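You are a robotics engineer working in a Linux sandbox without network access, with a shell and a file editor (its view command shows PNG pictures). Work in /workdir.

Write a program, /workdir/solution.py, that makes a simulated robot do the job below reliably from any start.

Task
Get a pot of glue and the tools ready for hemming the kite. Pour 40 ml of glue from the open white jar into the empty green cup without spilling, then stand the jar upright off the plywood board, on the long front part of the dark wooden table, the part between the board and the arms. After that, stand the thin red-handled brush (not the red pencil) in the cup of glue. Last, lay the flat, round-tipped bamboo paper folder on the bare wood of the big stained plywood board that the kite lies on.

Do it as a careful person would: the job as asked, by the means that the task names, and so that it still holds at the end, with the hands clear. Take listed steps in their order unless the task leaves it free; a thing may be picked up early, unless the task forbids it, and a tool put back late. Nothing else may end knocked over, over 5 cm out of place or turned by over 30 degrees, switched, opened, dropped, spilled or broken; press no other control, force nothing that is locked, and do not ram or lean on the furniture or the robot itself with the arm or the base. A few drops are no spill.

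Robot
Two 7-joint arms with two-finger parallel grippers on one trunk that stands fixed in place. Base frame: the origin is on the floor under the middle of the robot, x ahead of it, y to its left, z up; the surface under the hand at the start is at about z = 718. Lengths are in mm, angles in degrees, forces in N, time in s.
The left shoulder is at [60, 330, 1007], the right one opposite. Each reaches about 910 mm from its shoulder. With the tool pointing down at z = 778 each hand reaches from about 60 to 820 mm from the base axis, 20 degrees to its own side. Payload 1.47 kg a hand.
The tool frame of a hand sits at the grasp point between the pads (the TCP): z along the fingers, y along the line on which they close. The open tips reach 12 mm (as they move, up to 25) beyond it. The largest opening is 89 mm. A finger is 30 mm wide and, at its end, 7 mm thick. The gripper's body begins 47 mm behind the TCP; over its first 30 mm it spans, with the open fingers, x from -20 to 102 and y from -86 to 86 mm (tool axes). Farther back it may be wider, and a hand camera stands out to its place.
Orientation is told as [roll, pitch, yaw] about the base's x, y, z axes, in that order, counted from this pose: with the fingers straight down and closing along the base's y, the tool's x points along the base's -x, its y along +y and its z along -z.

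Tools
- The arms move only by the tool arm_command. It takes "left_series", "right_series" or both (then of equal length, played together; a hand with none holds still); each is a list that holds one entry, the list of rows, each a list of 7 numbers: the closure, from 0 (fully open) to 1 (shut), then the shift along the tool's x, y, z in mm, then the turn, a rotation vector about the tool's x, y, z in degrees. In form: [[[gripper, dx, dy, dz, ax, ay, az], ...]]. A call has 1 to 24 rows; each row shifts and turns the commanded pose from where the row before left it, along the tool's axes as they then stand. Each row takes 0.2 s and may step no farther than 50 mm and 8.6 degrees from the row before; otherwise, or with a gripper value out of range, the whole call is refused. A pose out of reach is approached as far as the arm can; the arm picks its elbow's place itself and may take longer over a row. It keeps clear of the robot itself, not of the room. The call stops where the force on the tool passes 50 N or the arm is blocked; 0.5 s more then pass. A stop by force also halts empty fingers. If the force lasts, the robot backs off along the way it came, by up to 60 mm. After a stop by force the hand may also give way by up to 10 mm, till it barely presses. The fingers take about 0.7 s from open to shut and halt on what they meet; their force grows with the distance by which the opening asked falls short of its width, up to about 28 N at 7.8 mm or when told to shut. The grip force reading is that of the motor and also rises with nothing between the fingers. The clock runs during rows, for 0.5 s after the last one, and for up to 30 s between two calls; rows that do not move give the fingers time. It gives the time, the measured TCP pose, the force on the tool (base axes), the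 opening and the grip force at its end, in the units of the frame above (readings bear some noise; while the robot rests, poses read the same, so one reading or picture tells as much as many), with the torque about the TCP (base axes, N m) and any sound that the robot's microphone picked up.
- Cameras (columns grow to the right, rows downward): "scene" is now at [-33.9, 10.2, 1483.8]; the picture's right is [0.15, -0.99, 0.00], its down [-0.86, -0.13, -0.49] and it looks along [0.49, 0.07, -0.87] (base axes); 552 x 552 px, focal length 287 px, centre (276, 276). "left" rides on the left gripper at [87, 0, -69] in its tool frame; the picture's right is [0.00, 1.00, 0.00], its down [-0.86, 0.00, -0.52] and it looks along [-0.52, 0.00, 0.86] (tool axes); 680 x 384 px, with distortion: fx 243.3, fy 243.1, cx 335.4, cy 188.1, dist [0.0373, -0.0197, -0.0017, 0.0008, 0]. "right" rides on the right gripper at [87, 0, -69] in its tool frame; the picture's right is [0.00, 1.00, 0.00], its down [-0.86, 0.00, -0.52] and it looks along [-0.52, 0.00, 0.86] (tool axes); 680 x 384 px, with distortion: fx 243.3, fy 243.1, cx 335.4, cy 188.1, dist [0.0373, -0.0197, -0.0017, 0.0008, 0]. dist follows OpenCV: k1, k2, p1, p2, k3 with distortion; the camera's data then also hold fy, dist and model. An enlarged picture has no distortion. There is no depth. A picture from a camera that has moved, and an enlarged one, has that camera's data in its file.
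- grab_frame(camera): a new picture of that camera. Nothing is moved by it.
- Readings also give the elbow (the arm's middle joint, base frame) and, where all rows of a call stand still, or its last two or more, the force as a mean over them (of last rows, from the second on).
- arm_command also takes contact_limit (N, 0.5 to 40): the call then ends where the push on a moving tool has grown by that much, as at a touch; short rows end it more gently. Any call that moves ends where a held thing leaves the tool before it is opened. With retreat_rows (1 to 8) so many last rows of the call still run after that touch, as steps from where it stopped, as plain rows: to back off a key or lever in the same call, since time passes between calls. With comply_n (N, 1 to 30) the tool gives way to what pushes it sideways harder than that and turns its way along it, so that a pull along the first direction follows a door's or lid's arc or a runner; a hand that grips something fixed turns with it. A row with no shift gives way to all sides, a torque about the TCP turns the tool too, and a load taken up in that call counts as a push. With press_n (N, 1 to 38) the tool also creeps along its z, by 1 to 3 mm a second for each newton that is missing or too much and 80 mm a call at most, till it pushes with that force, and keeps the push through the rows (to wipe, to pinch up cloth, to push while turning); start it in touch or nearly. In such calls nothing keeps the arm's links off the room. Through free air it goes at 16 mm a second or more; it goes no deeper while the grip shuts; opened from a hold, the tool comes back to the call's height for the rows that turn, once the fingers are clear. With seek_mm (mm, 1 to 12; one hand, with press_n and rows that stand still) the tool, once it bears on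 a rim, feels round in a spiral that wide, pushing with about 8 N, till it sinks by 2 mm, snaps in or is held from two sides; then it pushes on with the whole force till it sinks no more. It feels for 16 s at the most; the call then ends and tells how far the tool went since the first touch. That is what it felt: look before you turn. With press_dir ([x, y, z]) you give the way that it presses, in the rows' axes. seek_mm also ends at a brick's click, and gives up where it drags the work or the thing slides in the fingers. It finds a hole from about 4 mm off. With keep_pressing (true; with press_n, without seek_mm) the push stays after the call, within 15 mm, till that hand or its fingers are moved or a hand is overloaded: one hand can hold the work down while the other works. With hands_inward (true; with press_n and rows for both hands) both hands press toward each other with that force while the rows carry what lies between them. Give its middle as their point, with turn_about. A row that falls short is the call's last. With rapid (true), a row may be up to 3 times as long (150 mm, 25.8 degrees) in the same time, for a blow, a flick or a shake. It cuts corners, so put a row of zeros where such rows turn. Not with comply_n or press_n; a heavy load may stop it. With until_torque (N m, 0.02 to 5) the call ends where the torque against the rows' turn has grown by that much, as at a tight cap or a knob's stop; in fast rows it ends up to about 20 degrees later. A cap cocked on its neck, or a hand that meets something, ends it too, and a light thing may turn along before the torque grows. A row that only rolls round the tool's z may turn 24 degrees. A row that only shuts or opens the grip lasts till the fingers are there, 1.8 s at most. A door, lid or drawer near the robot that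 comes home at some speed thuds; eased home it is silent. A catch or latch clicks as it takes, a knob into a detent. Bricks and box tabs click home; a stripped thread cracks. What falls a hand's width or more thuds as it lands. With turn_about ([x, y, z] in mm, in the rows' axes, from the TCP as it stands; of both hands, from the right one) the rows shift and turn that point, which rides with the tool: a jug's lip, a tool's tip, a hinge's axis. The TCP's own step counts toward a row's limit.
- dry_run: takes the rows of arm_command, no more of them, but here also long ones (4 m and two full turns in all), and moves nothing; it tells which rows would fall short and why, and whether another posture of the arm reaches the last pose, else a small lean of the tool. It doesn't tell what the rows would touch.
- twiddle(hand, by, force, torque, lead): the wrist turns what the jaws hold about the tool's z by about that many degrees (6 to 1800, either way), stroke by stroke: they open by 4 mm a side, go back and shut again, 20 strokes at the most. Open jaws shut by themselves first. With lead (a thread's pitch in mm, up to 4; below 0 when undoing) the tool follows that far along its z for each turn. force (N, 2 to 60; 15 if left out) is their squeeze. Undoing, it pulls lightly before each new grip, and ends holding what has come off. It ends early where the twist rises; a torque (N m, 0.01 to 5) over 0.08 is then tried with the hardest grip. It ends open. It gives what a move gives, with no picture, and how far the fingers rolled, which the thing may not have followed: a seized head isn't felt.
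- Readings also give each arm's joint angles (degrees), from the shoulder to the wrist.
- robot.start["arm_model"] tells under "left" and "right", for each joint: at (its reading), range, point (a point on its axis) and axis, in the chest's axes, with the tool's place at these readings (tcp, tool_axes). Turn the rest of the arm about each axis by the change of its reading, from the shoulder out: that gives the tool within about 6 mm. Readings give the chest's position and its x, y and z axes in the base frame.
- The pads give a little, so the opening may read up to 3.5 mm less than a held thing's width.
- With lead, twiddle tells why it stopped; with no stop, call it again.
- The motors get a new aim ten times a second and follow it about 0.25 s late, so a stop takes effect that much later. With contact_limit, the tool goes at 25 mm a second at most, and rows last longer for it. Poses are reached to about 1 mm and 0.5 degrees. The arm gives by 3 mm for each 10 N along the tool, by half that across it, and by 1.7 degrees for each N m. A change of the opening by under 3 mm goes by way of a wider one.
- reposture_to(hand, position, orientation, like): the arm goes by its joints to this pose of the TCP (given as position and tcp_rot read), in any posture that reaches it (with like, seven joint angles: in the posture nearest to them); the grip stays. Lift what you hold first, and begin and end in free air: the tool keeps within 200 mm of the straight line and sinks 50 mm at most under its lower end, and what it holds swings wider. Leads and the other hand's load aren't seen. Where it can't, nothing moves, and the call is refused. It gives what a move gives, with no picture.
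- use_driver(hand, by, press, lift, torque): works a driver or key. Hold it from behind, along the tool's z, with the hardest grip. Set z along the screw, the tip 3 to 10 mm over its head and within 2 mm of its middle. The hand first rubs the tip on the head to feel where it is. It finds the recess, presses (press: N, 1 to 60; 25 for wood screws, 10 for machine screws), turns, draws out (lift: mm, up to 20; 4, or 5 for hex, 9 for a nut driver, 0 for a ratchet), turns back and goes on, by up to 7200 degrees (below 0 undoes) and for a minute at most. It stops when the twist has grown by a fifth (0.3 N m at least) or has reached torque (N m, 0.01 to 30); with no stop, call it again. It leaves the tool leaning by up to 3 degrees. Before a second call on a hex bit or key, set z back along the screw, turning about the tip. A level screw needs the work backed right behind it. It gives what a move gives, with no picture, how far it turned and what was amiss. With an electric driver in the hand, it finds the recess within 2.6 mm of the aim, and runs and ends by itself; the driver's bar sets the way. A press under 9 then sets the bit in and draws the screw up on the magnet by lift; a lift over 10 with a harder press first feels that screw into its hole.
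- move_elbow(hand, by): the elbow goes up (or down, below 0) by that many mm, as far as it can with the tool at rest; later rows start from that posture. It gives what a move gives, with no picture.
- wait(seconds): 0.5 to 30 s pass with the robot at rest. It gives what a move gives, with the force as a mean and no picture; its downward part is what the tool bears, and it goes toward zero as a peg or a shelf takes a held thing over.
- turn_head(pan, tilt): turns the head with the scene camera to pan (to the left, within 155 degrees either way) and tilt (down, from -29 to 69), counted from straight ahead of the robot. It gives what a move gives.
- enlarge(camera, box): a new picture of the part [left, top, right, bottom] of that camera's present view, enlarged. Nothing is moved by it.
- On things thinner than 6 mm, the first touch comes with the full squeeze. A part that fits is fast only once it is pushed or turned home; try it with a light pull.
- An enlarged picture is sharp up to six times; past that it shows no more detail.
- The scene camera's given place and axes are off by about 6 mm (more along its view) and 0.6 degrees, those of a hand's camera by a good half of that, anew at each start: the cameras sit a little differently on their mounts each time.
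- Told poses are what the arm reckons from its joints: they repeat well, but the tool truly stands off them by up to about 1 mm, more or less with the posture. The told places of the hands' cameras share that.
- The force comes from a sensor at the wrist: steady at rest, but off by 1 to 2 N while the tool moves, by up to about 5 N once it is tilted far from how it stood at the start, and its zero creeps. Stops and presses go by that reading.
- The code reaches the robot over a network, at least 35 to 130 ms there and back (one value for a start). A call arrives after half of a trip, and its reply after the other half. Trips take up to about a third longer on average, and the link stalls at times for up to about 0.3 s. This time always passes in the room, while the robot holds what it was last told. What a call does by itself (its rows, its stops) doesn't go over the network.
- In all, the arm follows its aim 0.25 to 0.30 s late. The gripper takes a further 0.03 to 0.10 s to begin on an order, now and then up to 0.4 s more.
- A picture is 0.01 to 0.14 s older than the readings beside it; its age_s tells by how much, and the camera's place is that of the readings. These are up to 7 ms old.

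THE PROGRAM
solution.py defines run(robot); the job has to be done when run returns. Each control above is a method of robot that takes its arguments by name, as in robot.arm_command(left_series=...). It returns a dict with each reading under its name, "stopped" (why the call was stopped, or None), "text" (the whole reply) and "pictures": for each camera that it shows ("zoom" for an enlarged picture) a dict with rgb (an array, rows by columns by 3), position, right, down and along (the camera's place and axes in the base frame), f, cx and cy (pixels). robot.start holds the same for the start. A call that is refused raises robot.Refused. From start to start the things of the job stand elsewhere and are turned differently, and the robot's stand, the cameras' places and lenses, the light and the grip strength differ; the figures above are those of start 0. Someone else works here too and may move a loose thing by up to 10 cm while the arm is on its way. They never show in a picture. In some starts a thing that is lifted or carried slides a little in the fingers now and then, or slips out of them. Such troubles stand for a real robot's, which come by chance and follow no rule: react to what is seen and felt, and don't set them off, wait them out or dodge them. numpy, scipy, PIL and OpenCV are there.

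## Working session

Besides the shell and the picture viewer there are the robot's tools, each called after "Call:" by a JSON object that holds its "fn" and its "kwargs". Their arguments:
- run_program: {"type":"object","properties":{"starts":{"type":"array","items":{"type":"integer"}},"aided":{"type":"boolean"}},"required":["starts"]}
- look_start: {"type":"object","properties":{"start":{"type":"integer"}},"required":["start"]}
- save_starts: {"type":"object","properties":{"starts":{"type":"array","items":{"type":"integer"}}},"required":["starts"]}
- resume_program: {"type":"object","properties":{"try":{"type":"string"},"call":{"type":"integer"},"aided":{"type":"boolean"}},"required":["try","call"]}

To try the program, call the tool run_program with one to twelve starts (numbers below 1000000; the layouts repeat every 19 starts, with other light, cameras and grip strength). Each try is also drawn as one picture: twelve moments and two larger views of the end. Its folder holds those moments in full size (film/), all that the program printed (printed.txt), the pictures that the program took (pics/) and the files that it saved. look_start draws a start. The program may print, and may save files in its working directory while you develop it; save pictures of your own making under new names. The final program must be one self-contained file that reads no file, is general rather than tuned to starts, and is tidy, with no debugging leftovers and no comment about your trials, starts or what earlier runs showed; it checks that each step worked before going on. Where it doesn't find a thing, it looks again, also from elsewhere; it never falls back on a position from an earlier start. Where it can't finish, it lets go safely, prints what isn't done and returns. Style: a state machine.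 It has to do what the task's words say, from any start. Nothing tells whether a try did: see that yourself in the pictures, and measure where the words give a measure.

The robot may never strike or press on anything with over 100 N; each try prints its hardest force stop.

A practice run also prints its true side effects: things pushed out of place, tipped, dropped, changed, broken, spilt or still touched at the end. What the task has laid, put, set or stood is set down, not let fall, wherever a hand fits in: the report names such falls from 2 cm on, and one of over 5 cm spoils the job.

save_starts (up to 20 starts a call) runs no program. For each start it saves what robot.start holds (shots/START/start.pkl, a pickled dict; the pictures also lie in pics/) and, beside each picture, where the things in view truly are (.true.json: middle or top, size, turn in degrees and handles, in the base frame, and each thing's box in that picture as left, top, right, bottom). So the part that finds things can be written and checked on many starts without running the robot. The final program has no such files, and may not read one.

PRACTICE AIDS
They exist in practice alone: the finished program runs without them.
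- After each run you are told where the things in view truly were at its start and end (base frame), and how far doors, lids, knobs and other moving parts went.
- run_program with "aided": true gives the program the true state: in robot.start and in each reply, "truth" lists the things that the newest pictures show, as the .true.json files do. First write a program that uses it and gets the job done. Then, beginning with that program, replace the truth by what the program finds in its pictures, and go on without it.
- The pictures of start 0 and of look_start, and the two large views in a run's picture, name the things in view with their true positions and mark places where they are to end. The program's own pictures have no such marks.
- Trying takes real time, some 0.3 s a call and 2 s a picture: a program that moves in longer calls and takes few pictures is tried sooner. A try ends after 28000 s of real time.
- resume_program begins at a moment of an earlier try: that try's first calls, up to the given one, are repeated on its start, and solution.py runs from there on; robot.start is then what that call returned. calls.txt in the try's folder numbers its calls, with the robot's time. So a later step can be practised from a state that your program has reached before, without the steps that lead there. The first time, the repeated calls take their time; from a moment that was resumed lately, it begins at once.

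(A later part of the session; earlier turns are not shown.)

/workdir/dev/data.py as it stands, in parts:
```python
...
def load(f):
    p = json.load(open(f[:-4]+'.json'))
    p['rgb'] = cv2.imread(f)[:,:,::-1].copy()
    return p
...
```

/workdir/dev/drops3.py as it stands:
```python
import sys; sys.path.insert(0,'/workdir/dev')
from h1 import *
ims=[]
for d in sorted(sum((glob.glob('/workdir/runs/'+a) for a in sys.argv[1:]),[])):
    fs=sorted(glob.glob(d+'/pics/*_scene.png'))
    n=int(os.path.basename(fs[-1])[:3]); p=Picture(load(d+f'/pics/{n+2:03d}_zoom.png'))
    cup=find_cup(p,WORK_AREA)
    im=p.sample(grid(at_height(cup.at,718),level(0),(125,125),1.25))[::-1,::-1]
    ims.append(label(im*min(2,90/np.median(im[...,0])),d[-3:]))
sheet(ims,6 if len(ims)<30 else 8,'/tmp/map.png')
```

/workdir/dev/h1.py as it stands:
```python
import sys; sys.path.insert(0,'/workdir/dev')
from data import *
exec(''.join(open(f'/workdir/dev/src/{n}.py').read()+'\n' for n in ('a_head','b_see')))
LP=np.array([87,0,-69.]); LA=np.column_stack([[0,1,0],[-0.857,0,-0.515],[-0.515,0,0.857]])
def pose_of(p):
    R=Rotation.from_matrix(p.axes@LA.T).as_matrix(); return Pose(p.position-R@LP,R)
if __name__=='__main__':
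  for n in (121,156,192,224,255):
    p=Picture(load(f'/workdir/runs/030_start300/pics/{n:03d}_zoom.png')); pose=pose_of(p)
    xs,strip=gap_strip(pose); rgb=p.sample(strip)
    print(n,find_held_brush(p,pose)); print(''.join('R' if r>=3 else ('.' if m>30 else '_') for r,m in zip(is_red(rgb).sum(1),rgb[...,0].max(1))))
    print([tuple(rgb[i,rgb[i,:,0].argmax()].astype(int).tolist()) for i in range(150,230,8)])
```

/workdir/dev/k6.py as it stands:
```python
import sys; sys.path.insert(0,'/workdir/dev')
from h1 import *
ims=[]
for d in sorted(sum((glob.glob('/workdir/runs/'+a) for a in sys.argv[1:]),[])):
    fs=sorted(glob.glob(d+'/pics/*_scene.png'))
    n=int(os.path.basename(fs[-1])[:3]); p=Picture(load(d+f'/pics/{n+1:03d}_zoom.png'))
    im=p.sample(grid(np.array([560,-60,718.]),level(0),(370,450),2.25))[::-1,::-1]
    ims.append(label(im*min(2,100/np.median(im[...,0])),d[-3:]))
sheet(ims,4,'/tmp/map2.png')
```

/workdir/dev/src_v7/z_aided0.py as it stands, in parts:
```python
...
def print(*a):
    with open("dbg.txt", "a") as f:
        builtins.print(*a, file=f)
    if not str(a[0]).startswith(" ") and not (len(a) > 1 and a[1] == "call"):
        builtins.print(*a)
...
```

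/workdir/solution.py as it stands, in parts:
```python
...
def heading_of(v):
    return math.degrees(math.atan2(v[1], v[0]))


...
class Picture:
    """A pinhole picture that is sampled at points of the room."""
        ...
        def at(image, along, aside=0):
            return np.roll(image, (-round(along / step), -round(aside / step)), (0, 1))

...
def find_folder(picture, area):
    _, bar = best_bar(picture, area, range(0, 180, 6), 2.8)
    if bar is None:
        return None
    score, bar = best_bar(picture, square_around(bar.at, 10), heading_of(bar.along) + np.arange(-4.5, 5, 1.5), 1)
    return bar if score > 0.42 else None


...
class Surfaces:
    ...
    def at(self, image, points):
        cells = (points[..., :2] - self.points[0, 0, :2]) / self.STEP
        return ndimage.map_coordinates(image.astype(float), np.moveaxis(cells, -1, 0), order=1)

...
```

```bash
cd /workdir; python3 dev/drops3.py '047_*'; python3 dev/k6.py '047_*'; cmp solution.py runs/047_start435/solution.py && cmp solution.py runs/045_start412/solution.py && echo same; grep -n "#" solution.py | grep -v -- "----"; python3 - <<'EOF'
import sys; sys.path.insert(0,'/workdir/dev')
from h1 import *
d='/workdir/runs/047_start429'
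for f in sorted(glob.glob(d+'/pics/*_zoom.png')):
    k=int(os.path.basename(f)[:3])
    if k<135: continue
    p=Picture(load(f))
    if p.position[2]<1300:
        t=find_folder(p,np.array([[195,-350,718.],[560,250,718.]]))
        if t is not None: print(429,k,'camera z',round(p.position[2]),t.at.round(),round(heading_of(t.along)))
EOF
```

```text
same
433:        leeway = np.interp(colour[..., 0], [240, 253], [0.1, 0.19])  # Glare bleaches the bamboo.
706:    # Spheres of the forearm: back from the wrist, out along the wrist's hinge, radius.
1406:            # The picture tells a small turn poorly from a slide, so only a part of it is believed.
429 136 camera z 1078 [ 233. -165.  725.] 140
429 152 camera z 1031 [ 238. -175.  725.] 140
429 157 camera z 856 [ 235. -172.  725.] 140
429 176 camera z 1030 [ 252. -222.  725.] 140
429 181 camera z 856 [ 253. -223.  725.] 141
```

View /tmp/map.png

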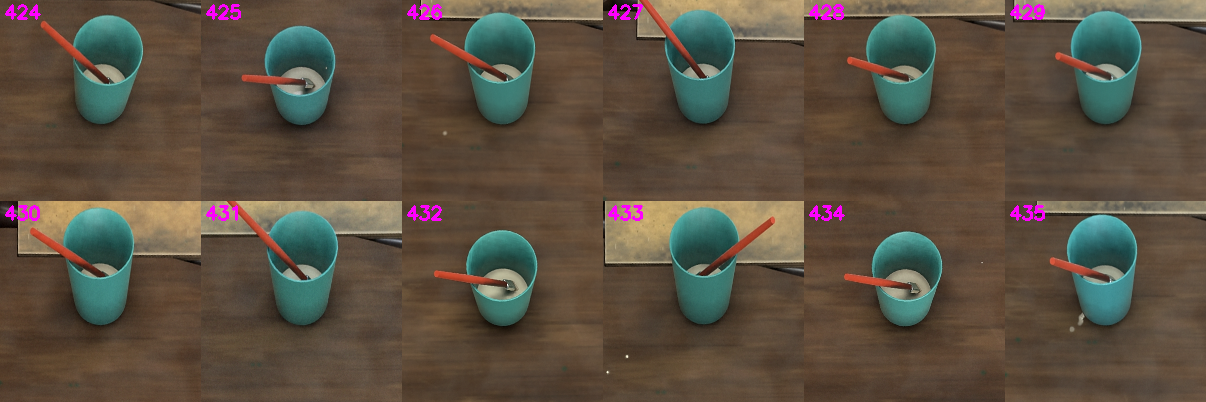

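View /tmp/map2.png

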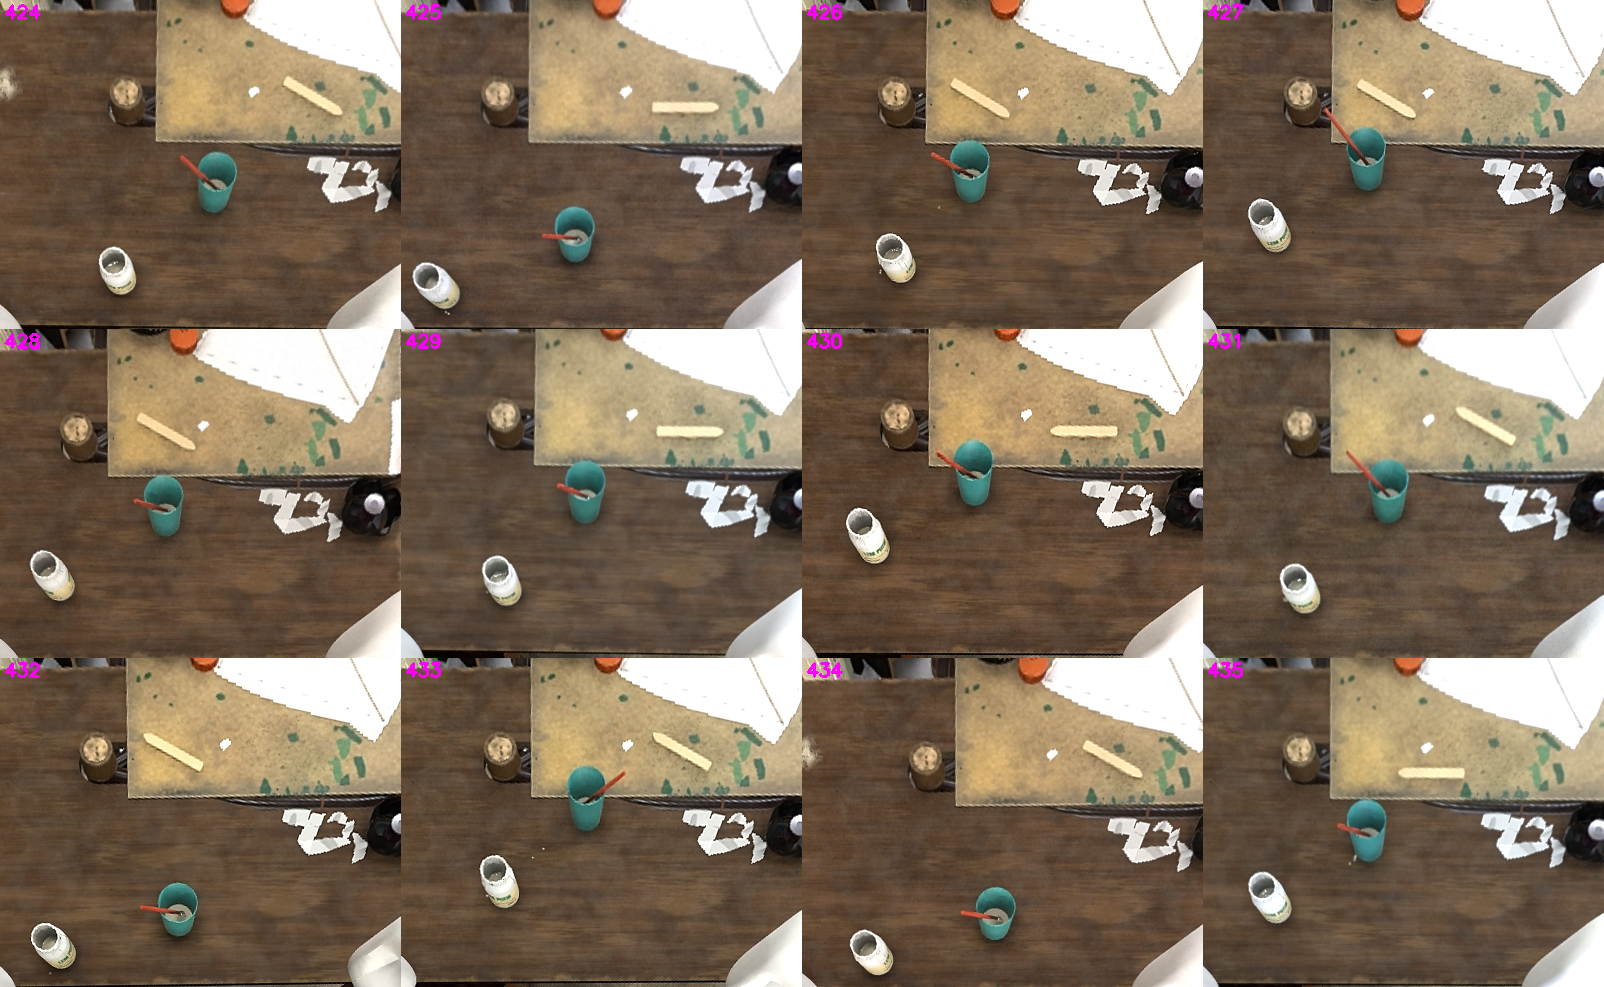

